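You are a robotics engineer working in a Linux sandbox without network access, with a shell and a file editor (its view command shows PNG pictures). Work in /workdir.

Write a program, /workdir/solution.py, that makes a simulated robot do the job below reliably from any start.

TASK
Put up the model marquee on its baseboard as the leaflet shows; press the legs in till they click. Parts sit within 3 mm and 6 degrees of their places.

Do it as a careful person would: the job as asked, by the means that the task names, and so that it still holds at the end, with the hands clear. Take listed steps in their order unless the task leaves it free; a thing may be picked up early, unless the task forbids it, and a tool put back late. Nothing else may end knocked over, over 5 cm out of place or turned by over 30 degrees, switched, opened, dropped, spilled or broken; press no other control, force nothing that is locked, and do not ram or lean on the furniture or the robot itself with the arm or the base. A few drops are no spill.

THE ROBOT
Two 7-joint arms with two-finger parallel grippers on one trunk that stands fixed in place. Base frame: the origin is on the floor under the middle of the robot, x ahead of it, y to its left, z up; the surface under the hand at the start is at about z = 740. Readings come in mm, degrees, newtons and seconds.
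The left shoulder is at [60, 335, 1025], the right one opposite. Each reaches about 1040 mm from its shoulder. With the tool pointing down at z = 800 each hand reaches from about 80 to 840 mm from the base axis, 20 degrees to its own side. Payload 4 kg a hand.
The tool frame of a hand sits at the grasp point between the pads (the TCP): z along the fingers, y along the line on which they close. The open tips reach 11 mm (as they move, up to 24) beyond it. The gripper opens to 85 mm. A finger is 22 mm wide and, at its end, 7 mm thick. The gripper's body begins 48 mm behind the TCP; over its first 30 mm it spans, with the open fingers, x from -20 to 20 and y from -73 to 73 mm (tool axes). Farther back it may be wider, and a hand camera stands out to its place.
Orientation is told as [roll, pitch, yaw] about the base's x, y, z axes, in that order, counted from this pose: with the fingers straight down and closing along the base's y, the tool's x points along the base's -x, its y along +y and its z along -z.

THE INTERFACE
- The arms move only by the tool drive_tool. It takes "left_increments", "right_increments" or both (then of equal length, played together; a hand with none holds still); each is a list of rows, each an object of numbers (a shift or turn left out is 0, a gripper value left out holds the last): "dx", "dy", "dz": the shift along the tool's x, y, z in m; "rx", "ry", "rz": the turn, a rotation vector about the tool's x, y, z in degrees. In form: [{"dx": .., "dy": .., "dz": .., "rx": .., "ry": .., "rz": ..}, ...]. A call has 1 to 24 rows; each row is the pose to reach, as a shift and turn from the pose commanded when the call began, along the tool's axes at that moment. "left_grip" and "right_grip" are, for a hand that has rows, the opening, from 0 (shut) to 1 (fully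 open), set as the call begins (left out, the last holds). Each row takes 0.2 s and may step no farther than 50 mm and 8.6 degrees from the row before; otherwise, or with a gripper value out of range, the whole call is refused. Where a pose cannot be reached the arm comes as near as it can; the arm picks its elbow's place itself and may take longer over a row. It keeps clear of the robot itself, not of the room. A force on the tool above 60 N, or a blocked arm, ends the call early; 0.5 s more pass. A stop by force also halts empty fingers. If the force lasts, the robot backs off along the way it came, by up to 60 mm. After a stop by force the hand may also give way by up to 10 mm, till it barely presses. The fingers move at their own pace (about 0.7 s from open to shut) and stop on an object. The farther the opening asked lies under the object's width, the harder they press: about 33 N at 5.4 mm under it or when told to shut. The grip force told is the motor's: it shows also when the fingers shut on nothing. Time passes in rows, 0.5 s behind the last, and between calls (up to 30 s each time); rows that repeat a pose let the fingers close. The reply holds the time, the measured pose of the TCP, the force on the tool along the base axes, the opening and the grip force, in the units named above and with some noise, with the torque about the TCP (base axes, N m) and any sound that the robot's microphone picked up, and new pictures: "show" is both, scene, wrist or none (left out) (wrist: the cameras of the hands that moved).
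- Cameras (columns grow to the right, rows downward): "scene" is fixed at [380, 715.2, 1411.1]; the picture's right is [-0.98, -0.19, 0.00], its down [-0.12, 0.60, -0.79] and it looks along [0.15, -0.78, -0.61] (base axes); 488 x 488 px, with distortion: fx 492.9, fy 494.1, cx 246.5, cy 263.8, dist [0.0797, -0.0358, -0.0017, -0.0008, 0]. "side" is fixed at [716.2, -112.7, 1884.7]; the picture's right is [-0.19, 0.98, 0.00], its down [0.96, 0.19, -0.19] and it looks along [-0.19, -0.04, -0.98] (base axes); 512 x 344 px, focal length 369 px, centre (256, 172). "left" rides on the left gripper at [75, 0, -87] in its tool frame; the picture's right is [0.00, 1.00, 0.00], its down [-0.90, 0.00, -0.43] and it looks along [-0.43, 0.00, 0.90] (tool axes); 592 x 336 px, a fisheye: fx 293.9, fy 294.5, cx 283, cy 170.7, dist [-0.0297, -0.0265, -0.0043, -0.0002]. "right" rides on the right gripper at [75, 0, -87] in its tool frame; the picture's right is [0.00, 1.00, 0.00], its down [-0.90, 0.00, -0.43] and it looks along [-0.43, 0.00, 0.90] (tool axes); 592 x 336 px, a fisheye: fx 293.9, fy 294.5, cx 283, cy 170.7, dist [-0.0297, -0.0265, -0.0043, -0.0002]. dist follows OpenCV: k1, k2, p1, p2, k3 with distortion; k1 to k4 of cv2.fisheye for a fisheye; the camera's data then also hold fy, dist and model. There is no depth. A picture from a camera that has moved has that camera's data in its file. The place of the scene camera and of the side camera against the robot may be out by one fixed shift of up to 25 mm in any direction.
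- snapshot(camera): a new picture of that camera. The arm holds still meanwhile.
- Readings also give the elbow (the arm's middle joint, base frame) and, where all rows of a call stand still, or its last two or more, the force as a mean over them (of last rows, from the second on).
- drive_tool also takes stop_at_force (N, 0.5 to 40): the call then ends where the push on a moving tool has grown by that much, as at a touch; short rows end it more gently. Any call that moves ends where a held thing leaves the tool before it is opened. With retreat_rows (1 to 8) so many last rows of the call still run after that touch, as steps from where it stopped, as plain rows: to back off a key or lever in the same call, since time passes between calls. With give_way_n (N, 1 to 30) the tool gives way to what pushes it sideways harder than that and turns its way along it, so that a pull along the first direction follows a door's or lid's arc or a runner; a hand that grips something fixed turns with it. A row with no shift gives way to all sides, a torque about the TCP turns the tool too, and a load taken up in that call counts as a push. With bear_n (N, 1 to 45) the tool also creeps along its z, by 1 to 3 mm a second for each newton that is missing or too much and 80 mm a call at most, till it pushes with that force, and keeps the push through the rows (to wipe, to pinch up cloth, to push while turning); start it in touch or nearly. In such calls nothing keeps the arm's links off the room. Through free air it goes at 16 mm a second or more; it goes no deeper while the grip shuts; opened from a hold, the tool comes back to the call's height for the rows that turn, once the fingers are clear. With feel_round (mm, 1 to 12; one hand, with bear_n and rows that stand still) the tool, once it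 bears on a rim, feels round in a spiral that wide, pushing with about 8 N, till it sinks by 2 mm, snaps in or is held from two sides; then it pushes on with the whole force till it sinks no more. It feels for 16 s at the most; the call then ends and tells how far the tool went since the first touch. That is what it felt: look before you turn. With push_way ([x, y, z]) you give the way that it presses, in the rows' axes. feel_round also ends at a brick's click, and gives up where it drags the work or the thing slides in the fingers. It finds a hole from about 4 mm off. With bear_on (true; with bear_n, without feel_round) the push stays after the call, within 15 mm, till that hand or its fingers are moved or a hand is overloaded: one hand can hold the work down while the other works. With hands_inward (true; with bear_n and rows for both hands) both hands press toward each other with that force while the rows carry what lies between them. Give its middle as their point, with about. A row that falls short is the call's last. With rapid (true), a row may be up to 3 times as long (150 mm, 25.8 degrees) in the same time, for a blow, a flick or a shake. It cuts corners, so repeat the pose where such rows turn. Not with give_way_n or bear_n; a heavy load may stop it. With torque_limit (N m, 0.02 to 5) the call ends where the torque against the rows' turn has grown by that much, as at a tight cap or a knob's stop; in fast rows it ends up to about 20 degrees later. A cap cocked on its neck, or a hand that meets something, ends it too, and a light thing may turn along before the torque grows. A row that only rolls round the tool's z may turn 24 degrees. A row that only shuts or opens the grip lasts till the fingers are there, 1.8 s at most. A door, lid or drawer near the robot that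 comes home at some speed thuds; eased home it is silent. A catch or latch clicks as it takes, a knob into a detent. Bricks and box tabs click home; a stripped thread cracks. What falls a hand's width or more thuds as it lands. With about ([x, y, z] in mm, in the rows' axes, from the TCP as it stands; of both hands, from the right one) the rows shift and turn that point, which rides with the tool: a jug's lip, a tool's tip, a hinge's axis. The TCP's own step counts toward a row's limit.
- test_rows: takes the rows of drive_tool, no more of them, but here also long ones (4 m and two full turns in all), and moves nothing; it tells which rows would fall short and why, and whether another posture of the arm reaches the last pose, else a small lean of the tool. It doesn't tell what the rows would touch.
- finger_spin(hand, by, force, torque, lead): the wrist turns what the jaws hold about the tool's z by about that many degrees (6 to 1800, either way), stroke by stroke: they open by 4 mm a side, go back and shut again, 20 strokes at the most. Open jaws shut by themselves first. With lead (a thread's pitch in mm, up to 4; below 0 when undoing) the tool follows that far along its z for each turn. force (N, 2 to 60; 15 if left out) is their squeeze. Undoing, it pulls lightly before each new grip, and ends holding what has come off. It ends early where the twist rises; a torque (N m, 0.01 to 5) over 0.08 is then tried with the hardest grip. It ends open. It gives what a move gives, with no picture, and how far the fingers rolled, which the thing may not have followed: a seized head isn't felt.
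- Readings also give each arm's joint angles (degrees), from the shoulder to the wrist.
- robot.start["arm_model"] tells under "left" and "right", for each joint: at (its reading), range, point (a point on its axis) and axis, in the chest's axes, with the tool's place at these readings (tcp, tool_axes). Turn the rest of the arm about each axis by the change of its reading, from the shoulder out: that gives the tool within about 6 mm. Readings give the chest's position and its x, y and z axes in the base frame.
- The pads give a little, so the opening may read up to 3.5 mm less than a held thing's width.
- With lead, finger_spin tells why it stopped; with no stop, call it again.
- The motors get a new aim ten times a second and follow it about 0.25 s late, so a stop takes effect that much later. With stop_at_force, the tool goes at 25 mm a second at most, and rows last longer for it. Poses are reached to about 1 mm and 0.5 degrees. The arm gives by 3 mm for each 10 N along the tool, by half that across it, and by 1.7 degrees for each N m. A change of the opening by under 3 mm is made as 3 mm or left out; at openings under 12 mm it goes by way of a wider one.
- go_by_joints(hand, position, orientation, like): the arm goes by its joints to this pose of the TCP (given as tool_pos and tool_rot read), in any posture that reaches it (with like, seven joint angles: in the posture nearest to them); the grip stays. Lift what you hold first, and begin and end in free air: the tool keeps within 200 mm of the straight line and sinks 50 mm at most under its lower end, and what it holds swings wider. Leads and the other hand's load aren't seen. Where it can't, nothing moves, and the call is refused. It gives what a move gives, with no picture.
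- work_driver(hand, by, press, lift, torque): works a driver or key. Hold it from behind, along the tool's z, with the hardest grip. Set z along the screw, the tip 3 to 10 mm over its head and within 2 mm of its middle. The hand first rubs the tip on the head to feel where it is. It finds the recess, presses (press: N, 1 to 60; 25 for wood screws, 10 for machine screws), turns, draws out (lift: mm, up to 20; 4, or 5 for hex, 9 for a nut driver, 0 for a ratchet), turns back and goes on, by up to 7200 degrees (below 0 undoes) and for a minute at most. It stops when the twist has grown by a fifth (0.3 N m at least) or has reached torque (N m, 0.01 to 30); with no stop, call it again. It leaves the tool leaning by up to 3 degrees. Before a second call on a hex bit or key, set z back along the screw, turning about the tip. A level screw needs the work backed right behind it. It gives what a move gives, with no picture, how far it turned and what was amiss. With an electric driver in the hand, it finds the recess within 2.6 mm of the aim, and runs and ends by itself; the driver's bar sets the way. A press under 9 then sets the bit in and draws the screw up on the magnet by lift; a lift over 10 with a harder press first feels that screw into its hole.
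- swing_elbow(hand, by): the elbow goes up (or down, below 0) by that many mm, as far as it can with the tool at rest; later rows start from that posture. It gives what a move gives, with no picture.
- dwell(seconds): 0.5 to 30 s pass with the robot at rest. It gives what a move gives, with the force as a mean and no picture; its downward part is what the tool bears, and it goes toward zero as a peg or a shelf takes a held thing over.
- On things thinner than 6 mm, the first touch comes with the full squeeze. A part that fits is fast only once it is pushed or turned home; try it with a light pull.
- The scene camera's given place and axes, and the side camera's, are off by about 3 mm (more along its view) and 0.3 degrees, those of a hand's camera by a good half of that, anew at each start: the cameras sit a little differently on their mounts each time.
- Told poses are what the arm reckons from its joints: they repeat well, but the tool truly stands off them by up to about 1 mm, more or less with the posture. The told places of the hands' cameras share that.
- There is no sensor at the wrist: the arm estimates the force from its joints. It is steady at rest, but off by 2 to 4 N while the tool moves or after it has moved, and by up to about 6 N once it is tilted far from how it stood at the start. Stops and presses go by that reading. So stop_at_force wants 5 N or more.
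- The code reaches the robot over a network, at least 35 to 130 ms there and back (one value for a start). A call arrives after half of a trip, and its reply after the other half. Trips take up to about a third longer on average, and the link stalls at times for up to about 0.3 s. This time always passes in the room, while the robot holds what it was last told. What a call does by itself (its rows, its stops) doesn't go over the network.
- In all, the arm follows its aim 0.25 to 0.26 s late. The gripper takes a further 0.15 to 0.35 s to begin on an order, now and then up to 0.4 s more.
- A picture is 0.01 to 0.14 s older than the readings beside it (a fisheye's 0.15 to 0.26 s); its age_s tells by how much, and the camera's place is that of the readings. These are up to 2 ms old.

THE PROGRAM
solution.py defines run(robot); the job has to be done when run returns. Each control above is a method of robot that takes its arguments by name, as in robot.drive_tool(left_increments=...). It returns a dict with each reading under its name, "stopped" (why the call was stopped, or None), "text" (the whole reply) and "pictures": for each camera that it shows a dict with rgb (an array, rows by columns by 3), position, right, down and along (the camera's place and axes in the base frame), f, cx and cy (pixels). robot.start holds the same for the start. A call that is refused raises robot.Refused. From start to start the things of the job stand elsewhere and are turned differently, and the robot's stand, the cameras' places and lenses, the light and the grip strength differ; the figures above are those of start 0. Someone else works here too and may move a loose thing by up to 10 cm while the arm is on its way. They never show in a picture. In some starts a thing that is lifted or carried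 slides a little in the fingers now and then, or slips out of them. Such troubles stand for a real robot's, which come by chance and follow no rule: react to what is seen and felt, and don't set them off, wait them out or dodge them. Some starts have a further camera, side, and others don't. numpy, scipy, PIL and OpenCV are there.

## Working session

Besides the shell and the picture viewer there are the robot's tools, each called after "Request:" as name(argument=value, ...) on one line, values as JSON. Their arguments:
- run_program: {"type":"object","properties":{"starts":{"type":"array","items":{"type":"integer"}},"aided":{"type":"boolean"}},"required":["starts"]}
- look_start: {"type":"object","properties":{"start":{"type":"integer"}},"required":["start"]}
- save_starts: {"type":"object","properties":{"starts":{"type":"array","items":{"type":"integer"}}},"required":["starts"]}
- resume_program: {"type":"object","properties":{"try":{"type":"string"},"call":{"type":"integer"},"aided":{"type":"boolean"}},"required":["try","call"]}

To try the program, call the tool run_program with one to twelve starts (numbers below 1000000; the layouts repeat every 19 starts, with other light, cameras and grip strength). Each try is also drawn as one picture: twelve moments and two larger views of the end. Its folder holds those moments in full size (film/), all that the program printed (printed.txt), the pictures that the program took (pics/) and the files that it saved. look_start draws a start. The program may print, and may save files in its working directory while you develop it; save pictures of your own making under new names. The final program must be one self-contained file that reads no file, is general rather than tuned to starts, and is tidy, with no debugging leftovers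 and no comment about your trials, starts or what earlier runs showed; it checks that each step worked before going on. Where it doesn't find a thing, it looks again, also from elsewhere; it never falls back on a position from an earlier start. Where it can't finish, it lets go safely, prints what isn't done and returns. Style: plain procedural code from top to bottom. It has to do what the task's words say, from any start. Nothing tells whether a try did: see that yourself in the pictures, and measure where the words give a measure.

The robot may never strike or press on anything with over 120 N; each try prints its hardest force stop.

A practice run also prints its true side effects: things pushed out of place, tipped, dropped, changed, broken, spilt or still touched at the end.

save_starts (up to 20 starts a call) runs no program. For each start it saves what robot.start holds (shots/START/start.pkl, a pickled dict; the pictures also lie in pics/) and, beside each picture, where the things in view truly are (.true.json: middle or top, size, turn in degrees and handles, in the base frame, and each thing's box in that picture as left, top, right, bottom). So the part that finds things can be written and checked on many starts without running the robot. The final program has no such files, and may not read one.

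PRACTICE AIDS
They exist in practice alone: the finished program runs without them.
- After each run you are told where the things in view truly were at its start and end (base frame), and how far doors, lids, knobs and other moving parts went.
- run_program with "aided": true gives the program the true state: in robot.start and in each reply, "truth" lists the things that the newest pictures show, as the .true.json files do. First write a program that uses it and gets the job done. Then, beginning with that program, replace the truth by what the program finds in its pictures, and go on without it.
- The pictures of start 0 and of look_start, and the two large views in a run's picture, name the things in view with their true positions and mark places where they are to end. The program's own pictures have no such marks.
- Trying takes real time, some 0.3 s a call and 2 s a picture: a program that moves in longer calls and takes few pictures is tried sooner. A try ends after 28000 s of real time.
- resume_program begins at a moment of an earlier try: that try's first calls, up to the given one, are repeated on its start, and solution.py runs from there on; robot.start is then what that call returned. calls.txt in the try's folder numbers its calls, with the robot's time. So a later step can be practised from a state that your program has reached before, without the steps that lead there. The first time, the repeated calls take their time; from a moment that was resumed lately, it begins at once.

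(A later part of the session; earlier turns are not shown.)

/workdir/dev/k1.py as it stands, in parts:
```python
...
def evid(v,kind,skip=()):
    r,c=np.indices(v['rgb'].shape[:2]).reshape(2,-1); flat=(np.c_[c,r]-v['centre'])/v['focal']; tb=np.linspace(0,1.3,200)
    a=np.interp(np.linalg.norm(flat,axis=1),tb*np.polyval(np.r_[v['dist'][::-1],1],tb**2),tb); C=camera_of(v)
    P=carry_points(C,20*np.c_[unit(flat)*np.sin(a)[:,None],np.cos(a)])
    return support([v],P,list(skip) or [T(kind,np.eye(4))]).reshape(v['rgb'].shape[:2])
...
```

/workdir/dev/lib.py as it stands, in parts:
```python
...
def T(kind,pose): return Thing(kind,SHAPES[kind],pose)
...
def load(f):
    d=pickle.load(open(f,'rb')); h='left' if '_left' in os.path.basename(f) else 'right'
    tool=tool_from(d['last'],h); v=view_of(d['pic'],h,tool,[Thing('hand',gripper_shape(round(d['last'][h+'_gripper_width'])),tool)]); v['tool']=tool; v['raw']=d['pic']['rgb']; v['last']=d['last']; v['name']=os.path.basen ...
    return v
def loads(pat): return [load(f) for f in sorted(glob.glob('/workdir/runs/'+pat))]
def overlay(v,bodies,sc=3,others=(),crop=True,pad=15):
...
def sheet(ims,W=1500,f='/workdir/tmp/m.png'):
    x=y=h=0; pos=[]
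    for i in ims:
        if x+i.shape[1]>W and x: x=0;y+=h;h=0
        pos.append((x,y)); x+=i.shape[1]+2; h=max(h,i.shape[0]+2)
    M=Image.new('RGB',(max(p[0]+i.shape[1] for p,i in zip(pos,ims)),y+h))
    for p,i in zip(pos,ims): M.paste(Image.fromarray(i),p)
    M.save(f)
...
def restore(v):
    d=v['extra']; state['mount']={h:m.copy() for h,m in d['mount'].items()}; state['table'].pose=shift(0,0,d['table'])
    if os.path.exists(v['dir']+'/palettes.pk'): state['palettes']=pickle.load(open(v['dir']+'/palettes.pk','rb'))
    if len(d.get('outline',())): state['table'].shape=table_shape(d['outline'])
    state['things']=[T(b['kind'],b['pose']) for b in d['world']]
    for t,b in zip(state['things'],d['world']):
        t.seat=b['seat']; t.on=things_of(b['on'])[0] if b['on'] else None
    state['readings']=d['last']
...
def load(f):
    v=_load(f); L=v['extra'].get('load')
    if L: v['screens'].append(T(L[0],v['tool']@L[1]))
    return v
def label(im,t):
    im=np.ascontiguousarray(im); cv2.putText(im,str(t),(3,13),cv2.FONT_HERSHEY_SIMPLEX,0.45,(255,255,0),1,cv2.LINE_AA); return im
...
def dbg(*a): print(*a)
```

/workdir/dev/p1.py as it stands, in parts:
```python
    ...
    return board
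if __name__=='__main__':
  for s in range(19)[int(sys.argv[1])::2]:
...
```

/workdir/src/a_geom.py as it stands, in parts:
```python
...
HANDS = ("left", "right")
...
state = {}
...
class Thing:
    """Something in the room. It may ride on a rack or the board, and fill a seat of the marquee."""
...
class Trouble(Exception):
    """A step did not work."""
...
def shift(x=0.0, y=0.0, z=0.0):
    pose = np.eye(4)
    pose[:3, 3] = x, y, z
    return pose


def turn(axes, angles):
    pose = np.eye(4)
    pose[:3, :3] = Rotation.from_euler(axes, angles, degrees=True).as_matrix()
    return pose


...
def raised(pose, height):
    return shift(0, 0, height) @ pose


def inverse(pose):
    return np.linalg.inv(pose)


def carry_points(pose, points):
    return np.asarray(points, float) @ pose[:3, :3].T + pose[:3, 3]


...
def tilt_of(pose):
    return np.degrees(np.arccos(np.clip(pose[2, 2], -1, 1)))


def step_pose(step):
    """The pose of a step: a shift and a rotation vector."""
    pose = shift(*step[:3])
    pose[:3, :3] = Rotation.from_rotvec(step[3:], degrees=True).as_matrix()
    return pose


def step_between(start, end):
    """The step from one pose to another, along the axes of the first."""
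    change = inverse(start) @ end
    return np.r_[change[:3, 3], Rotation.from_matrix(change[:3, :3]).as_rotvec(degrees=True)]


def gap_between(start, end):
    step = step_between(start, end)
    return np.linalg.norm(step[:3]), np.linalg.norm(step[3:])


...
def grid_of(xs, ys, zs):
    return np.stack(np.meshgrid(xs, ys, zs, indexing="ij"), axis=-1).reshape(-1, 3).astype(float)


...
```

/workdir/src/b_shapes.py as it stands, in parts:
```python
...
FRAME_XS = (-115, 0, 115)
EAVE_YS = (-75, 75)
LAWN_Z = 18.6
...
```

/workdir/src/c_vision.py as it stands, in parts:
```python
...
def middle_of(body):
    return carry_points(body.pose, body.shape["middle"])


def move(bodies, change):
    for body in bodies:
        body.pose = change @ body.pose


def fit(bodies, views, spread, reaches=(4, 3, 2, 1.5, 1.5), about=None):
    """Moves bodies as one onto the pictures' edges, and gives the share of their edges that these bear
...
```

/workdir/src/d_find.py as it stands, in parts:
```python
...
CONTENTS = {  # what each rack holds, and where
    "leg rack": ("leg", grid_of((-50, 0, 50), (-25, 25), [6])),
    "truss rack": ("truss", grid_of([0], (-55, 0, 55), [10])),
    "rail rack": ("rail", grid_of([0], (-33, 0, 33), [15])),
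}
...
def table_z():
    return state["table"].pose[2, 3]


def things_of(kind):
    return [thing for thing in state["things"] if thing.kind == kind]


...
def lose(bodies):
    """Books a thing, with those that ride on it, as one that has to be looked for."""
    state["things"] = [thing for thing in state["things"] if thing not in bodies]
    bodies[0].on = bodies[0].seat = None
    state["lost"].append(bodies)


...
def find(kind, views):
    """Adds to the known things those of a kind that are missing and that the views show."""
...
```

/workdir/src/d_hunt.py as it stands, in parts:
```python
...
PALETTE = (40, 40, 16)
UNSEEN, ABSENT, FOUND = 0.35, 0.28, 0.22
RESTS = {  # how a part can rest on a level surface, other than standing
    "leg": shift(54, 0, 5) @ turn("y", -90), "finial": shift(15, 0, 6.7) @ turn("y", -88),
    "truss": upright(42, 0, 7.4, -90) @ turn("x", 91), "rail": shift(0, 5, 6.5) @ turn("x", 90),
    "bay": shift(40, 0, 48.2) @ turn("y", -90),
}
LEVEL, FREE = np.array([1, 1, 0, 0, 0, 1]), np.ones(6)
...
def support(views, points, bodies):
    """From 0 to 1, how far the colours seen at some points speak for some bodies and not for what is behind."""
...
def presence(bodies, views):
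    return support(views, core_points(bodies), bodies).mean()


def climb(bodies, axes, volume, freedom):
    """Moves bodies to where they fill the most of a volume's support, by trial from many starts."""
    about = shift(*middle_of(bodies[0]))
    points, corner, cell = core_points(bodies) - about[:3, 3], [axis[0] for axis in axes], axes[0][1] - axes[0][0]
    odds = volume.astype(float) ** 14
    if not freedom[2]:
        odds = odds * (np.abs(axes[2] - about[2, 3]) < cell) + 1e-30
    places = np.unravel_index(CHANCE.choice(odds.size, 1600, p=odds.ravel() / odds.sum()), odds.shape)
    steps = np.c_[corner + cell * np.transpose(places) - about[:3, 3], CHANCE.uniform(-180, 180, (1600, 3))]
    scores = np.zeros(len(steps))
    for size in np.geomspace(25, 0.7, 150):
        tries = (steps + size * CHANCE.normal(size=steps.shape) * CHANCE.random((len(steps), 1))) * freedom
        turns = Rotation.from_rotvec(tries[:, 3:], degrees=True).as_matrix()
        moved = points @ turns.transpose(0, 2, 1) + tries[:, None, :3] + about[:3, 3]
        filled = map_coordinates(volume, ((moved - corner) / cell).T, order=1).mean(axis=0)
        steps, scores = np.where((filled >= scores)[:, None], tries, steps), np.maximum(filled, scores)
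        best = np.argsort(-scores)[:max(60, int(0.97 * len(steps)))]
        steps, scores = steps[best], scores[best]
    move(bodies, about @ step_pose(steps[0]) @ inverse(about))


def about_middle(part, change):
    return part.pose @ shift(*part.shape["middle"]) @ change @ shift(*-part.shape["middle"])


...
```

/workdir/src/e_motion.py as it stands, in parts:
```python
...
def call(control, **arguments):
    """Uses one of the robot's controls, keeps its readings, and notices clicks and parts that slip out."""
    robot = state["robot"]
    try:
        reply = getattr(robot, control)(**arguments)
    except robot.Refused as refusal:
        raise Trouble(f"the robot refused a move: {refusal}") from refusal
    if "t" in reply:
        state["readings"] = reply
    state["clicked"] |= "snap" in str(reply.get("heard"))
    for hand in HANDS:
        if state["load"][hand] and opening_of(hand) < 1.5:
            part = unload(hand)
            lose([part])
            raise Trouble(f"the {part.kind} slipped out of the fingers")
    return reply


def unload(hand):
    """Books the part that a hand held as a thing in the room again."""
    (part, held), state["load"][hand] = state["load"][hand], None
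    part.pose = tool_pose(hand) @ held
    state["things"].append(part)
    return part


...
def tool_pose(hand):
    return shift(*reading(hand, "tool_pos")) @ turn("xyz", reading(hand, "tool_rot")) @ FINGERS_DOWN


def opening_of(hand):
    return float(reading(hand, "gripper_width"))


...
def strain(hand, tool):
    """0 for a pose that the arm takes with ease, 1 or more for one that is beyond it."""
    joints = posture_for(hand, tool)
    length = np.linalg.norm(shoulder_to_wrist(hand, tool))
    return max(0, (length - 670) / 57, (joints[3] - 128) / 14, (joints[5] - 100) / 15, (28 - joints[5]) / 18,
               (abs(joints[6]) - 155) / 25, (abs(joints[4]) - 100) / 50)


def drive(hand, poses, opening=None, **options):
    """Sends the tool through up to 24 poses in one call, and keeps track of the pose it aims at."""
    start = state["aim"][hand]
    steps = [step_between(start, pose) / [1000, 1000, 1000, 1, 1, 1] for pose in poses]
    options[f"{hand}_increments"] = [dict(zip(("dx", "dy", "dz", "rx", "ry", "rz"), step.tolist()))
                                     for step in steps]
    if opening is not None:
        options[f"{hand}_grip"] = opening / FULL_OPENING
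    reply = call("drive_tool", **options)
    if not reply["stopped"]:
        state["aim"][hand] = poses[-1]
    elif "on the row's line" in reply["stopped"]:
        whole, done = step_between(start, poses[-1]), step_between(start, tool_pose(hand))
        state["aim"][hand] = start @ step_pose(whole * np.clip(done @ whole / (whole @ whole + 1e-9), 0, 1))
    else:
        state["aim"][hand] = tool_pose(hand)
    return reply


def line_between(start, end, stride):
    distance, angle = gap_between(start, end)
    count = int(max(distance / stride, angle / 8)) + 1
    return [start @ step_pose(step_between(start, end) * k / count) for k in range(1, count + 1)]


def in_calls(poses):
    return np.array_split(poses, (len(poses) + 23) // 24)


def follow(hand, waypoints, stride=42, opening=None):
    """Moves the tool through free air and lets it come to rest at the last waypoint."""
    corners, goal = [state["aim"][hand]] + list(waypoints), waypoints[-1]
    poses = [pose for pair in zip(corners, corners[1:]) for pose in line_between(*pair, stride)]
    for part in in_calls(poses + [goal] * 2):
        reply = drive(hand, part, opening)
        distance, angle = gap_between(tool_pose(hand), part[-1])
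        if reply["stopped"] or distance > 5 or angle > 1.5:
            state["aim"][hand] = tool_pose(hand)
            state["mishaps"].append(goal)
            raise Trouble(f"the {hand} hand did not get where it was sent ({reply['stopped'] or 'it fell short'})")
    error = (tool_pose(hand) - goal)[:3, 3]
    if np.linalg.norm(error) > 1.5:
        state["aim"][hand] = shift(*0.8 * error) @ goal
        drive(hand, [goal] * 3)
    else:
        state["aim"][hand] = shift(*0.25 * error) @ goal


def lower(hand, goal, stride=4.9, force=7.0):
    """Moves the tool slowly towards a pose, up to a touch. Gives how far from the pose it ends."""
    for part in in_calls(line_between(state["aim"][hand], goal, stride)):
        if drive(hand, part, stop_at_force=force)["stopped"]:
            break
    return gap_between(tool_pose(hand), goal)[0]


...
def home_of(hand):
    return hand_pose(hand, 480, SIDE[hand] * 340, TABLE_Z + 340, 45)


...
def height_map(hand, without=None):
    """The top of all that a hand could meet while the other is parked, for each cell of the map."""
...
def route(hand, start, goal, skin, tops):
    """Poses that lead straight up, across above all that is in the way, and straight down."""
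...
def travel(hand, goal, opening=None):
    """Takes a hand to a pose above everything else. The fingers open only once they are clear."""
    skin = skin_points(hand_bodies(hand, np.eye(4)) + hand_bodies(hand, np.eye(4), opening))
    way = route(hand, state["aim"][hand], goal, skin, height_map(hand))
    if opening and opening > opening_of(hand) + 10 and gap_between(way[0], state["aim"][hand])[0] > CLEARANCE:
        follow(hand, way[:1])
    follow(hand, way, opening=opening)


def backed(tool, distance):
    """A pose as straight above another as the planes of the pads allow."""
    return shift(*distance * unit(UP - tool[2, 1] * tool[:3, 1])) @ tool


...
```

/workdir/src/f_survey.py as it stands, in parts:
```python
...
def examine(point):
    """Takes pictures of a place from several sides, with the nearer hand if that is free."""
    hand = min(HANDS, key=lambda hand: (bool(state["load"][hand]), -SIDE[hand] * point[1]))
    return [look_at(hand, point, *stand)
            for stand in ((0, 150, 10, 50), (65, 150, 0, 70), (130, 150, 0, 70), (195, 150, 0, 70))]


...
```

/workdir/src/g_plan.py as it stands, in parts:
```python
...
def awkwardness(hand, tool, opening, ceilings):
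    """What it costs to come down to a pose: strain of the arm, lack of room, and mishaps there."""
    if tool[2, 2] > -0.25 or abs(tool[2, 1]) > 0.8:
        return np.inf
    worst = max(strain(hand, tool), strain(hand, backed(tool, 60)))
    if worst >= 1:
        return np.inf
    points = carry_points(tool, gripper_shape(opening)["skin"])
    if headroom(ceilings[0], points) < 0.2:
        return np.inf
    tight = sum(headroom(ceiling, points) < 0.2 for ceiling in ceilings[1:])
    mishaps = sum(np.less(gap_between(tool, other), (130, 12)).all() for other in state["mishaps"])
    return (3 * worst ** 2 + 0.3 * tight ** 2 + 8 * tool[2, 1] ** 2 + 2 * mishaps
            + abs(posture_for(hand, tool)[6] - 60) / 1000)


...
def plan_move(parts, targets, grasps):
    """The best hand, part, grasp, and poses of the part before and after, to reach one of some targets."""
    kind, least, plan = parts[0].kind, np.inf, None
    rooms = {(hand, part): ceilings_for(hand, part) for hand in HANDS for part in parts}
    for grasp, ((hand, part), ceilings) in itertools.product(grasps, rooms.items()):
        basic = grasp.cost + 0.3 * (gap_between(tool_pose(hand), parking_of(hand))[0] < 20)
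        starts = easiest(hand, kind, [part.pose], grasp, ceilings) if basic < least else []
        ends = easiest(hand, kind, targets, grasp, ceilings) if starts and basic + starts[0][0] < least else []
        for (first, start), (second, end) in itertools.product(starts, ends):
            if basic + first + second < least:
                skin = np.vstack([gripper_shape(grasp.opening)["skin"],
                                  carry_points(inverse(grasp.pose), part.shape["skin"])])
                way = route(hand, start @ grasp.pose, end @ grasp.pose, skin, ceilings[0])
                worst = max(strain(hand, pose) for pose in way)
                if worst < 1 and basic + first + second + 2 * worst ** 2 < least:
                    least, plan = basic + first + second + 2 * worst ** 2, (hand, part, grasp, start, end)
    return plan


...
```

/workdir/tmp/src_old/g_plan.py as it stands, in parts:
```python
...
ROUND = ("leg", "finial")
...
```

```bash
cd /workdir; head -30 runs/009_start19/dbg.txt | cut -c1-220; grep -E "seated|hunt|TROUB" runs/009_start21/dbg.txt | head -26 | cut -c1-220;  grep -E "hunt|TROUB|====" runs/009_start27/dbg.txt | head -12 | cut -c1-220
```

```text
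[34] ===== 0 leg left direct 10 [ 1.74  0.   91.85] 27 0.2
[36] locate leg rack 0.49 0.89 0.4 [ 0.74 -0.67 -1.02 -0.03 -0.02  0.17]
[38] close 0.44 [ 0.25 -0.19  0.04  0.01 -0.    0.01]
[39] width 9.6
[42] locate board 0.72 0.83 0.83 [-0.13  0.19  0.62  0.09 -0.02  0.02]
[42] load 0.32 0.3 [ 2.09 -6.94  4.53] 9.6
[44] short 2.5 [-0.9  1.5  3.8] None
[45] pressed 16 0.0 [-3.8  2.7 17.3] False
[46] pressed 24 -9.8 [1.7 0.  1.3] True
[49] TROUBLE the left hand did not get where it was sent (it fell short)
[49] ===== 1 leg left direct 20 [ 3.42  0.   91.4 ] 27 0.6
[51] locate leg rack 0.58 0.78 0.52 [ 0.37 -0.21 -0.17 -0.09 -0.16  0.06]
[53] close 0.47 [ 0.42  0.29  0.15  0.01 -0.    0.01]
[54] width 9.6
[57] locate board 0.68 0.65 0.68 [-2.7   0.63 -0.22 -0.12 -0.08  0.16]
[57] load 0.33 0.38 [-0.04  0.33 -0.35] 9.6
[59] short 3.4 [-0.9  1.1  3.3] None
[60] pressed 16 -0.7 [-3.2  3.1 15.4] True
[64] seated1 leg 0.43 0.41 0.4
[64] ===== 2 leg right direct 10 [ 1.74  0.   91.85] 27 0.2
[67] locate leg rack 0.57 0.97 0.35 [ 1.57 -0.5   0.01 -0.13  0.02 -0.01]
[69] close 0.33 [ 0.05 -0.17  0.   -0.03  0.01 -0.  ]
[70] width 9.9
[73] locate board 0.58 0.83 0.82 [ 0.38 -0.72 -1.43  0.01 -0.04  0.09]
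[73] load 0.31 0.33 [ 2.06 -5.66  4.6 ] 9.6
[75] short 3.2 [0.3 0.2 4.7] None
[76] pressed 16 -0.5 [-1.1  0.8 17.4] True
[80] seated1 leg 0.24 0.27 1.1
[80] ===== 3 leg right direct 10 [ 1.74  0.   91.85] 27 0.2
[82] locate leg rack 0.51 0.95 0.39 [-0.19 -0.43 -0.12 -0.15  0.09  0.  ]
[49] seated1 leg 0.34 0.21 0.4
[64] seated1 leg 0.47 0.24 0.6
[82] seated1 leg 0.48 0.29 0.5
[97] seated1 leg 0.5 0.43 0.7
[112] seated1 leg 0.33 0.26 1.5
[127] seated1 leg 0.4 0.3 1.5
[135] seated4 leg 0.37 0.3 0.6
[135] seated4 leg 0.43 0.29 0.5
[135] seated4 leg 0.38 0.32 0.7
[135] seated4 leg 0.35 0.32 0.3
[135] seated4 leg 0.36 0.32 0.6
[135] seated4 leg 0.41 0.36 0.7
[145] hunt leg 0.14 [725.29  58.08 747.25] [-0.  1.  0.] [0.   0.01 0.04 0.14 0.   0.04 0.   0.05 0.06 0.04 0.04 0.06 0.07]
[145] hunt leg 0.13 [725.31  48.72 747.15] [-0.  1.  0.] [0.   0.01 0.04 0.13 0.   0.04 0.   0.05 0.05 0.06 0.05 0.07 0.07]
[145] hunt leg 0.13 [725.32  49.99 747.14] [-0.  1.  0.] [0.   0.01 0.04 0.13 0.   0.04 0.   0.05 0.09 0.13 0.11 0.05 0.05]
[145] hunt leg 0.13 [725.31  48.73 747.16] [-0.  1.  0.] [0.   0.01 0.04 0.13 0.   0.04 0.   0.05 0.05 0.04 0.04 0.07 0.06]
[145] hunt leg 0.13 [725.31  49.15 747.14] [-0.  1.  0.] [0.   0.01 0.04 0.13 0.   0.04 0.   0.05 0.08 0.06 0.05 0.04 0.03]
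[154] hunt leg 0.05 [747.    21.94 798.71] [-0.14 -0.92 -0.36] [0.   0.02 0.02 0.   0.   0.04 0.   0.03 0.03 0.05 0.05 0.03 0.03]
[154] hunt leg 0.06 [739.1   53.51 778.81] [0.16 0.97 0.21] [0.   0.03 0.02 0.   0.   0.04 0.   0.05 0.06 0.06 0.04 0.05 0.04]
[154] hunt leg 0.06 [738.3   48.85 778.6 ] [-0.14 -0.95 -0.27] [0.   0.03 0.03 0.   0.   0.04 0.   0.03 0.04 0.03 0.04 0.06 0.06]
[154] hunt leg 0.05 [740.75  72.88 782.17] [0.08 0.97 0.21] [0.   0.03 0.02 0.   0.   0.04 0.   0.05 0.04 0.03 0.03 0.05 0.05]
[154] hunt leg 0.11 [738.26  35.61 772.68] [-0.11 -0.96 -0.27] [0.   0.02 0.02 0.   0.   0.04 0.   0.11 0.03 0.03 0.04 0.05 0.03]
[164] hunt leg 0.06 [735.92  34.7  771.04] [-0.04 -0.99 -0.16] [0.   0.02 0.03 0.   0.   0.05 0.   0.04 0.04 0.06 0.05 0.05 0.05]
[164] hunt leg 0.05 [747.95  18.45 796.53] [-0.27 -0.92 -0.28] [0.   0.02 0.03 0.   0.   0.05 0.   0.05 0.05 0.05 0.04 0.04 0.04]
[164] hunt leg 0.14 [738.41  33.71 770.3 ] [-0.13 -0.97 -0.2 ] [0.   0.02 0.03 0.   0.   0.05 0.   0.06 0.04 0.06 0.06 0.14 0.05]
[164] hunt leg 0.06 [745.21  18.48 798.75] [0.18 0.9  0.4 ] [0.   0.02 0.03 0.   0.   0.05 0.   0.06 0.04 0.05 0.05 0.05 0.04]
[34] ===== 0 leg left direct 20 [ 3.42  0.   91.4 ] 27 0.6
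[49] ===== 1 leg right direct 20 [ 3.42  0.   91.4 ] 27 0.6
[58] TROUBLE the leg slipped out of the fingers
[59] TROUBLE the right hand did not get where it was sent (it fell short)
[71] hunt leg 0.29 [ 802.32 -117.41  745.35] [-0.21  0.98 -0.  ] [0.   0.04 0.03 0.29 0.28 0.23 0.14 0.2  0.17 0.19 0.12 0.2  0.17]
[83] hunt leg 0.17 [ 763.19 -181.94  745.44] [-0.98 -0.2   0.  ] [0.   0.03 0.02 0.17 0.14 0.16 0.12 0.16 0.11 0.15 0.11 0.16 0.11]
[92] hunt leg 0.12 [ 681.79 -254.91  788.07] [ 0.84 -0.01 -0.54] [0.   0.02 0.04 0.   0.   0.   0.   0.04 0.03 0.12 0.12 0.11 0.11]
[101] hunt leg 0.21 [693.7   54.89 763.94] [ 0.99 -0.15 -0.02] [0.   0.05 0.06 0.   0.   0.2  0.11 0.2  0.11 0.21 0.12 0.21 0.13]
[113] hunt leg 0.16 [694.75  59.08 766.14] [-0.99  0.13  0.01] [0.   0.02 0.03 0.13 0.12 0.14 0.09 0.14 0.1  0.13 0.09 0.12 0.16]
[122] hunt leg 0.12 [ 505.1  -418.91  744.87] [-0.99 -0.12  0.  ] [0.   0.03 0.   0.12 0.   0.07 0.06 0.09 0.06 0.1  0.07 0.09 0.07]
[131] hunt leg 0.02 [311.79 -58.49 794.57] [-0.  0.  1.] [0.   0.02 0.01 0.01 0.01 0.01 0.01 0.01 0.01 0.01 0.01 0.01 0.01]
[141] hunt leg 0.02 [304.47 165.37 760.14] [ 0.48  0.83 -0.28] [0.   0.01 0.01 0.01 0.01 0.02 0.01 0.01 0.01 0.02 0.01 0.01 0.01]
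```

```bash
cd /workdir && sed -n '/^45 /,/^50 /p' runs/009_start19/log.txt | cut -c1-200; for s in 19 21 27 11; do echo == $s; for n in $(grep "did not get" runs/009_start$s/dbg.txt | head -4 | sed 's/\[\([0-9]*\).*/\1/'); do grep -B1 "^$n " runs/009_start$s/log.txt | cut -c1-330 | sed 's/F=[^]]*]//'; done; done
```

```text
45 t=112.2 lower<press l n=8 [729.9, 89.7, 851.5] [0.0, 11.2, 164.9] F=[-3.8, 2.7, 17.3] w=9.6 J=[ 12  59 -21  50  22  62 -15] 
46 t=113.8 lower<press l n=5 [729.2, 89.9, 841.7] [-0.1, 10.8, 164.9] F=[1.7, 0.0, 1.3] w=9.6 J=[ 13  60 -21  51  22  62 -15] ['heard: snap', "stopped in row 5 (left hand): the force on the tool chang
47 t=115.0 press<build_in l n=3 [726.3, 90.3, 854.9] [-1.0, 10.7, 164.6] F=[-1.8, 0.1, -7.0] w=9.9 J=[ 13  58 -20  51  22  63 -16] 
48 t=116.7 set_fingers<release l n=1 [726.3, 90.2, 855.7] [-0.9, 10.7, 164.8] F=[0.4, 0.3, 0.3] w=26.7 J=[ 13  58 -20  50  22  64 -16] 
49 t=118.8 follow<withdraw l n=8 [726.6, 90.6, 912.6] [-0.2, 10.5, 164.9] F=[0.0, 1.6, -2.9] w=26.7 J=[ 13  56 -21  45  20  71 -14] 
50 t=129.8 follow<travel l n=15 [429.6, 136.5, 898.0] [-0.1, 19.8, 85.8] F=[-1.7, 0.8, 1.0] w=26.7 J=[-27  38 -61 111  21  43  54] 
== 19
48 t=116.7 set_fingers<release l n=1 [726.3, 90.2, 855.7] [-0.9, 10.7, 164.8]  w=26.7 J=[ 13  58 -20  50  22  64 -16] 
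49 t=118.8 follow<withdraw l n=8 [726.6, 90.6, 912.6] [-0.2, 10.5, 164.9]  w=26.7 J=[ 13  56 -21  45  20  71 -14] 
166 t=402.2 follow<travel r n=13 [831.2, -70.5, 938.1] [-12.2, 38.4, -179.2]  w=85.2 J=[ 14  51 -10  62  12  28 -20] 
168 t=424.4 follow<travel r n=16 [811.5, -79.8, 923.8] [-7.7, 24.8, -129.8]  w=85.2 J=[  9  74 -33   6  10  86  39] ['right hand out of reach, approached as far as the arm can: row 8 (row 8: joint 4 at its end (1 is at the shoulder); short by 1.0 mm and 3.0 degrees)']
228 t=642.7 follow<travel r n=13 [721.3, -46.2, 976.6] [-8.6, 28.8, -172.2]  w=85.2 J=[ 10  42 -24  69  23  43 -27] 
230 t=661.0 follow<travel r n=16 [729.2, -56.8, 950.5] [-5.3, 12.0, -114.5]  w=85.2 J=[ 16  72 -38   2  24 102  45] ['right hand out of reach, approached as far as the arm can: row 10 (row 10: joint 4 at its end (1 is at the shoulder); short by 5.0 mm and 8.0 degrees)']
401 t=1307.2 follow<travel r n=13 [738.7, -464.5, 948.8] [-5.3, 19.1, 154.8]  w=85.2 J=[-15  43  -6  64   4  53 -16] 
403 t=1330.0 follow<travel r n=16 [754.5, -407.2, 916.7] [-2.5, 2.6, -116.7]  w=85.2 J=[ -8  73 -18   3  14 105  70] ['right hand out of reach, approached as far as the arm can: row 14 (row 14: joint 4 at its end (1 is at the shoulder); short by 6.0 mm and 8.0 degrees)']
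== 21
444 t=1630.8 follow<travel l n=13 [742.2, 126.5, 912.0] [5.4, 19.5, 177.6]  w=85.1 J=[ 13  48  -8  62   7  50 -17] 
446 t=1643.1 follow<travel l n=15 [749.1, 162.9, 959.5] [3.3, 7.6, 120.8]  w=85.1 J=[ 10  70 -18   2   9 105  47] ['left hand out of reach, approached as far as the arm can: row 9 (row 9: joint 4 at its end (1 is at the shoulder); short by 4.0 mm and 3.0 degrees)']
561 t=2000.3 follow<travel l n=13 [742.1, 136.7, 911.9] [5.5, 19.3, 178.2]  w=85.1 J=[ 11  48  -9  63   8  50 -17] 
563 t=2013.8 follow<travel l n=15 [744.4, 168.1, 948.4] [3.2, 4.9, 121.6]  w=85.1 J=[ 10  71 -15   2   9 106  46] ['left hand out of reach, approached as far as the arm can: row 10 (row 10: joint 4 at its end (1 is at the shoulder); short by 8.0 mm and 9.0 degrees)']
679 t=2379.2 follow<travel l n=13 [742.2, 137.0, 911.4] [5.6, 19.5, 178.4]  w=85.1 J=[ 12  47  -8  63   7  49 -17] 
681 t=2393.3 follow<travel l n=15 [743.1, 167.6, 949.1] [3.1, 4.6, 121.2]  w=85.1 J=[ 11  71 -16   2  10 106  46] ['left hand out of reach, approached as far as the arm can: row 10 (row 10: joint 4 at its end (1 is at the shoulder); short by 7.0 mm and 8.0 degrees)']
864 t=2898.4 follow<travel l n=13 [742.8, 136.8, 911.7] [5.5, 19.4, 178.0]  w=85.1 J=[ 13  47  -5  63   4  50 -15] 
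866 t=2910.7 follow<travel l n=15 [744.3, 168.8, 949.0] [3.2, 4.9, 121.6]  w=85.1 J=[ 10  71 -13   2   7 106  46] ['left hand out of reach, approached as far as the arm can: row 10 (row 10: joint 4 at its end (1 is at the shoulder); short by 8.0 mm and 9.0 degrees)']
== 27
58 TROUBLE drive_tool the leg slipped out of the fingers t=149.6 [429.8, 559.6, 1049.7] [695.9, 11.5, 890.0] stopped in row 11 (right hand): the held thing left the tool; the commanded pose is now the measured one
59 t=153.0 follow<travel r n=13 [299.4, -146.7, 998.6] [-0.2, 8.4, -173.3]  w=0.0 J=[ 28  -2 -14 119   5  57 -37] 
== 11
128 t=314.2 follow<travel r n=3 [450.3, -51.2, 891.6] [0.5, 0.7, -59.2]  w=9.7 J=[ 10  38 -41  93  28  59  62] 
130 t=316.2 follow<insert r n=5 [450.2, -52.1, 890.0] [1.4, 0.5, -57.9]  w=9.7 J=[  9  38 -41  94  28  58  62] 
130 t=316.2 follow<insert r n=5 [450.2, -52.1, 890.0] [1.4, 0.5, -57.9]  w=9.7 J=[  9  38 -41  94  28  58  62] 
131 t=317.8 follow<travel r n=15 [453.4, -58.0, 890.5] [1.1, 1.3, -59.5]  w=10.1 J=[  8  38 -41  94  28  58  63] ['stops so far: 1, the hardest at 60 N', 'stopped in row 3 (right hand): the force on the tool passed its limit at 60 N (the readings are from after the stop); the commanded pose is now the measured 
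286 t=1019.9 follow<travel l n=13 [762.9, 81.4, 909.1] [8.5, 28.9, 176.1]  w=85.3 J=[ 15  47  -7  68   7  35 -18] ['stops so far: 1, the hardest at 60 N']
288 t=1047.9 follow<travel l n=16 [751.7, 86.9, 909.0] [5.3, 11.6, 116.9]  w=85.3 J=[ 14  75 -24   1  11 100  47] ['left hand out of reach, approached as far as the arm can: row 10 (row 10: joint 4 at its end (1 is at the shoulder); short by 26.0 mm and 7.0 degrees)', 'stops so far: 1, the hardest at 60 N']
471 t=1917.7 follow<travel r n=13 [781.1, -373.1, 977.0] [-8.6, 28.9, 161.4]  w=85.0 J=[ -7  40  -5  69   3  41 -14] ['stops so far: 1, the hardest at 60 N']
473 t=1950.6 follow<travel r n=15 [790.9, -401.1, 947.2] [-5.4, 13.3, -147.1]  w=85.0 J=[-12  71 -18   3   5  99  41] ['right hand out of reach, approached as far as the arm can: row 9 (row 9: joint 4 at its end (1 is at the shoulder); short by 7.0 mm and 8.0 degrees)', 'stops so far: 1, the hardest at 60 N']
```

```bash
cd /workdir && cat > dev/k2.py <<'E'
from k1 import *
ims=[]
for a in sys.argv[2:]:
    r,n=a.split(':'); v=loads(f'{r}/s{int(n):04d}*.pkl')[0]; restore(v); k=sys.argv[1]
    ims+=[label(overlay(v,things_of('leaflet'),1,crop=False),a),np.dstack([np.uint8(255*evid(v,k,things_of(k)))]*3)]
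sheet(ims,1200)
E
ls runs/009_start21/s01[23]* runs/009_start27/s00[6-9]* | xargs -n1 basename | cut -c1-11 | tr '\n' ' '; cd dev; python3 k2.py leg 009_start21:135 009_start27:71 009_start27:101
```

```text
s0120_right s0127_right s0129_right s0131_right s0133_right s0135_right s0139_left_ s0065_left_ s0067_left_ s0069_left_ s0071_left_ s0077_right s0079_right s0081_right s0083_right s0086_right s0088_right s0090_right s0092_right s0095_right s0097_right s0099_right 
```

View /workdir/tmp/m.png

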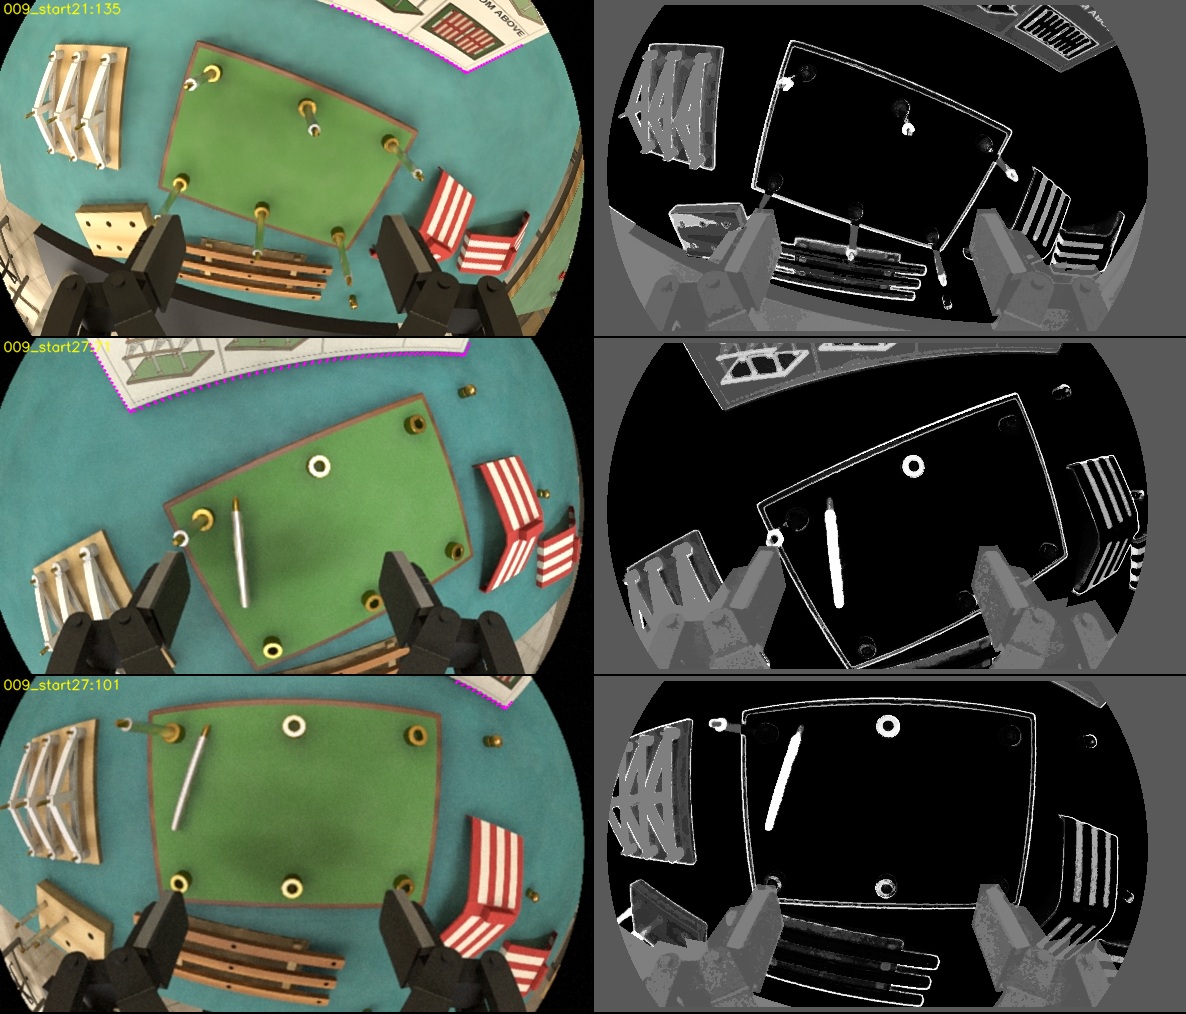

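```bash
cd /workdir && python3 - <<'E'
p='src/e_motion.py'; s=open(p).read()
s=s.replace('''    for hand in HANDS:
        if state["load"][hand] and opening_of(hand) < 1.5:
            part = unload(hand)
            lose([part])
            raise Trouble(f"the {part.kind} slipped out of the fingers")
    return reply
''','''    return reply
''').replace("keeps its readings, and notices clicks and parts that slip out.","keeps its readings and listens for a click.")
s=s.replace('''whole * np.clip(done @ whole / (whole @ whole + 1e-9), 0, 1))
    else:
        state["aim"][hand] = tool_pose(hand)
''','''whole * min(done @ whole / (whole @ whole + 1e-9), 1))
    else:
        state["aim"][hand] = tool_pose(hand)
    if state["load"][hand] and opening_of(hand) < 1.5:
        part = unload(hand)
        lose([part])
        raise Trouble(f"the {part.kind} slipped out of the fingers")
''').replace('''in one call, and keeps track of the pose it aims at."""''','''in one call. Keeps track of the pose it aims at and of its load."""''')
a=s.index('def follow'); b=s.index('def lower')
s=s[:a]+'''def follow(hand, waypoints, stride=42, opening=None):
    """Moves the tool through free air and lets it come to rest at the last waypoint."""
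    corners, goal = [state["aim"][hand]] + list(waypoints), waypoints[-1]
    poses = [pose for pair in zip(corners, corners[1:]) for pose in line_between(*pair, stride)]
    for part in in_calls(poses + [goal] * 2):
        reply = drive(hand, part, opening)
        distance, angle = gap_between(tool_pose(hand), part[-1])
        if reply["stopped"] or distance > 10 or angle > 3:
            state["aim"][hand] = tool_pose(hand)
            state["mishaps"].append(goal)
            raise Trouble(f"the {hand} hand did not get where it was sent ({reply['stopped'] or 'it fell short'})")
    if distance > 1.5 or angle > 0.7:
        state["aim"][hand] = goal @ step_pose(0.8 * step_between(goal, tool_pose(hand)))
        drive(hand, [goal] * 3)
    else:
        state["aim"][hand] = shift(*0.25 * (tool_pose(hand) - goal)[:3, 3]) @ goal


'''+s[b:]
s=s.replace('''    way = route(hand, state["aim"][hand], goal, skin, height_map(hand))
''','''    start, home, tops = state["aim"][hand], home_of(hand), height_map(hand)
    way = route(hand, start, goal, skin, tops)
    if worst_strain(hand, way) > 1:
        round_about = route(hand, start, home, skin, tops) + route(hand, home, goal, skin, tops)
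        way = min(way, round_about, key=lambda poses: worst_strain(hand, poses))
''')
s=s.replace('''def drive(hand''','''def worst_strain(hand, poses):
    return max(strain(hand, pose) for pose in poses)


def drive(hand''')
open(p,'w').write(s)

p='src/g_plan.py'; s=open(p).read()
s=s.replace('''                way = route(hand, start @ grasp.pose, end @ grasp.pose, skin, ceilings[0])
                worst = max(strain(hand, pose) for pose in way)
''','''                worst = worst_strain(hand, route(hand, start @ grasp.pose, end @ grasp.pose, skin, ceilings[0]))
''').replace("max(strain(hand, tool), strain(hand, backed(tool, 60)))","worst_strain(hand, [tool, backed(tool, 60)])")
open(p,'w').write(s)

p='src/d_hunt.py'; s=open(p).read()
a=s.index('def about_middle')
s=s[:a]+'''def turned_over(part, angle=180):
    """The part's pose once it is turned about the x axis through its centre."""
    centre = part.shape["core"].mean(axis=0)[2] if part.kind == "leg" else part.shape["middle"][2]
    return part.pose @ shift(0, 0, centre) @ turn("x", angle) @ shift(0, 0, -centre)


def plainest_pose(part, views):
    """Of the poses that look alike, the one with a leg's brass pin at the right end, a rail's top up and y level."""
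    pose = part.pose
    if part.kind == "leg" and tilt_of(pose) > 20:
        brass, pin_line = [Thing("finial", {}, pose)], grid_of([0], [0], range(99, 106))
        pose = max(pose, turned_over(part), key=lambda way: support(views, carry_points(way, pin_line), brass).sum())
    if part.kind == "rail" and tilt_of(pose) > 90:
        pose = turned_over(part)
    return pose @ turn("z", np.degrees(np.arctan2(pose[2, 1], pose[2, 0]))) if part.kind in ROUND else pose


def free_holes():
    """The poses of a leg in those holes of its rack and of the board that hold none."""
    holes = [rack.pose @ shift(*place) for rack in things_of("leg rack") for place in CONTENTS["leg rack"][1]]
    holes += [board.pose @ shift(*place) for board in things_of("board") for place in grid_of(FRAME_XS, EAVE_YS, [18])]
    return [pose for pose in holes if all(gap_between(pose, leg.pose)[0] > 8 for leg in things_of("leg"))]


def guesses_for(bodies, views, centre):
    """Poses around a point at which the views' colours fit some bodies, each with the ways it is free in."""
    first = bodies[0]
    axes = [np.arange(-200, 200, 3.5) + centre[0], np.arange(-200, 200, 3.5) + centre[1],
            np.arange(table_z() - 1, centre[2] + 130, 3.5)]
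    volume = support(views, grid_of(*axes), bodies).reshape([len(axis) for axis in axes])
    guesses, starts = [(first.pose, LEVEL)], [(first.pose, LEVEL)]
    if first.kind in RESTS:
        starts = [(raised(rest, table_z() + level), LEVEL) for rest in (np.eye(4), RESTS[first.kind])
                  for level in (0, LAWN_Z)] + [(np.eye(4), FREE)] * 3
    for pose, freedom in starts:
        move(bodies, pose @ inverse(first.pose))
        climb(bodies, axes, volume, freedom)
        guesses.append((first.pose, freedom))
        if first.kind in ROUND and tilt_of(first.pose) > 1:
            guesses.append((turned_over(first), freedom))
        if first.kind == "rail" and freedom is FREE:
            guesses += [(turned_over(first, roll), FREE) for roll in range(30, 180, 30)]
    return guesses


def hunt(bodies, views, centre):
    """The merit and the pose of the best find of a lost thing in some views around a point.
    A standing leg mirrors its surroundings, so it is told by its edges alone."""
    first, before, finds = bodies[0], bodies[0].pose, [(0, bodies[0].pose)]
    for pose, freedom in guesses_for(bodies, views, centre):
        move(bodies, pose @ inverse(first.pose))
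        if presence(bodies, views) > 0.45:
            share = fit(bodies, views, 0.5 + 4 * freedom, (5, 4, 3, 2, 2, 1.5))
            finds.append(((presence(bodies, views) - 0.45) * (share * (0.8 if freedom is FREE else 1)) ** 0.5, first.pose))
    for first.pose in free_holes() + [before] if first.kind == "leg" else []:
        if np.linalg.norm((middle_of(first) - centre)[:2]) < 200:
            finds.append((fit([first], views, (0.7, 0.7, 0.5, 1, 1, 1)) - 0.17, first.pose))
    state["hunted"] = finds
    merit, pose = max(finds, key=lambda find: find[0])
    move(bodies, pose @ inverse(first.pose))
    pose = plainest_pose(first, views)
    move(bodies, before @ inverse(first.pose))
    return merit, pose


'''
s=s.replace("UNSEEN, ABSENT, FOUND = 0.35, 0.28, 0.22","UNSEEN, ABSENT, FOUND = 0.35, 0.28, 0.1")
s=s.replace('''def climb(''','''def is_gone(thing, views):
    """Whether the views show the background where a thing should be. That cannot be told of a standing leg."""
    return (thing.kind != "leg" or tilt_of(thing.pose) > 60) and presence([thing], views) < ABSENT


def climb(''')
open(p,'w').write(s)
E
cat > dev/k3.py <<'E'
# offline hunt on saved examine sets: k3.py run kind first last
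from lib import *
def sets(run):
    F=sorted(glob.glob(f'/workdir/runs/{run}/s*_look_at-examine.pkl')); N=[int(os.path.basename(f)[1:5]) for f in F]
    ends=sorted({int(l[1:l.index(']')]) for l in open(f'/workdir/runs/{run}/dbg.txt') if ' hunt ' in l or 'seated4' in l or 'seated3' in l})
    return {e:F[max(0,N.index(e)-3):N.index(e)+1] for e in ends if e in N}
if __name__=='__main__':
  run=sys.argv[1]; ims=[]
  for e,F in sets(run).items():
    if not int(sys.argv[3])<=e<=int(sys.argv[4]): continue
    V=[load(f) for f in F]; restore(V[-1]); c=np.mean([carry_points(v['tool'],[-60,0,150]) for v in V],0)
    for kind in sys.argv[2].split(','):
        t0=time.time(); L=[B for B in V[-1]['extra']['lost'] if B[0][0]==kind]
        b=T(kind,L[0][0][1] if L else shift(*c)); m,p=hunt([b],V,c); b.pose=p
        print(e,kind,round(time.time()-t0),c.round(),round(m,2),middle_of(b).round(),p[:3,2],round(presence([b],V),2),np.array([r[0] for r in state['hunted'][1:]]),flush=True)
        if m>0.06: ims+=[label(overlay(v,[b],2),e) for v in V]
  if ims: sheet(ims)
E
cd dev; export OMP_NUM_THREADS=1; (timeout 500 python3 k3.py 009_start21 finial,rail,truss 135 165 > ../tmp/b.txt 2>&1 & timeout 500 python3 k3.py 009_start27 leg 0 160 > ../tmp/a.txt 2>&1; wait); cat ../tmp/a.txt ../tmp/b.txt | cut -c1-230
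```

```text
71 leg 6 [700.   8. 761.] 0.23 [694.  56. 763.] [ 0.99 -0.16 -0.01] 0.9 [-0.    0.01  0.22  0.23  0.22  0.19  0.2   0.2   0.21  0.19 -0.13 -0.12 -0.14 -0.13 -0.1  -0.13]
83 leg 6 [ 807. -113.  748.] 0.09 [694.  54. 765.] [ 0.99 -0.16  0.  ] 0.6 [ 0.    0.09  0.08  0.09  0.08  0.08  0.07  0.09  0.06 -0.12 -0.13 -0.11 -0.15]
92 leg 6 [ 768. -177.  747.] 0.02 [ 664. -259.  793.] [-0.91 -0.09  0.41] 0.49 [ 0.02  0.01  0.   -0.    0.   -0.   -0.12 -0.13 -0.13 -0.13]
101 leg 8 [623. -46. 776.] 0.21 [694.  55. 764.] [ 0.99 -0.15 -0.01] 0.89 [-0.01  0.    0.19  0.21  0.2   0.19  0.2   0.16  0.21  0.18 -0.08 -0.12 -0.13 -0.14 -0.13 -0.15]
113 leg 7 [624. 171. 799.] 0.2 [694.  56. 763.] [ 0.99 -0.14  0.  ] 0.97 [ 0.01  0.02 -0.01 -0.    0.2   0.17  0.18  0.16  0.18  0.16  0.18  0.16 -0.14 -0.11 -0.15]
122 leg 6 [ 625. -274.  821.] 0.07 [ 675. -283.  792.] [-0.88 -0.    0.48] 0.62 [-0.01 -0.01  0.04  0.05  0.05  0.05  0.07  0.06 -0.12]
131 leg 5 [382. -45. 741.] 0.01 [302. -60. 762.] [-0.76  0.54 -0.36] 0.5 [0.01 0.   0.01 0.01 0.01 0.01 0.01 0.01 0.01 0.01 0.01 0.01]
141 leg 6 [383. 170. 769.] 0.01 [315. 173. 764.] [ 0.71  0.7  -0.  ] 0.5 [ 0.01  0.01  0.01  0.01  0.01  0.01  0.01  0.01  0.01  0.01  0.01  0.01 -0.1  -0.12]
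151 leg 5 [626. 400. 741.] 0.03 [698. 212. 785.] [ 0.86  0.1  -0.5 ] 0.5 [ 0.01  0.    0.01  0.01 -0.01  0.01  0.02  0.02  0.03  0.03  0.01  0.02]
160 leg 6 [681. 258. 765.] 0.21 [689.  61. 766.] [ 0.99 -0.15  0.03] 0.82 [0.01 0.01 0.02 0.03 0.19 0.16 0.21 0.17 0.2  0.16 0.19 0.17]
135 finial 6 [523. -35. 861.] 0.05 [ 584. -156.  785.] [0.03 0.42 0.9 ] 0.57 [-0.01  0.05  0.04  0.05  0.04  0.04  0.02]
135 rail 7 [523. -35. 861.] 0.01 [348. -46. 771.] [0.12 0.02 0.99] 0.46 [-0.03  0.01  0.01  0.    0.    0.   -0.03  0.    0.   -0.   -0.    0.    0.   -0.05  0.    0.   -0.01  0.  ]
135 truss 6 [523. -35. 861.] 0 [523. -35. 903.] [0. 0. 1.] 0.11 []
145 finial 6 [606.  62. 775.] 0.08 [604.  68. 785.] [ 0.26 -0.24  0.94] 0.65 [0.04 0.03 0.07 0.07 0.07 0.06 0.08 0.07]
145 rail 5 [606.  62. 775.] 0 [606.  62. 780.] [-0. -0.  1.] 0.02 []
145 truss 6 [606.  62. 775.] 0.0 [477. 189. 798.] [-0.33 -0.94 -0.11] 0.46 [-0.01 -0.    0.    0.  ]
154 finial 5 [729.  53. 749.] 0.04 [602.  69. 784.] [-0.21 -0.17 -0.96] 0.53 [0.01 0.03 0.02 0.03 0.04 0.03 0.02]
154 rail 5 [729.  53. 749.] 0 [729.  53. 754.] [-0. -0.  1.] 0.19 []
154 truss 5 [729.  53. 749.] 0 [729.  53. 791.] [-0.  0.  1.] 0.21 [-0.]
164 finial 5 [598. -41. 775.] 0.07 [596. -46. 785.] [0.23 0.3  0.93] 0.66 [0.04 0.04 0.05 0.06 0.05 0.05 0.07 0.06]
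164 rail 7 [598. -41. 775.] 0 [598. -41. 780.] [-0. -0.  1.] 0.02 []
164 truss 7 [598. -41. 775.] 0 [598. -41. 817.] [-0. -0.  1.] 0.06 []
```

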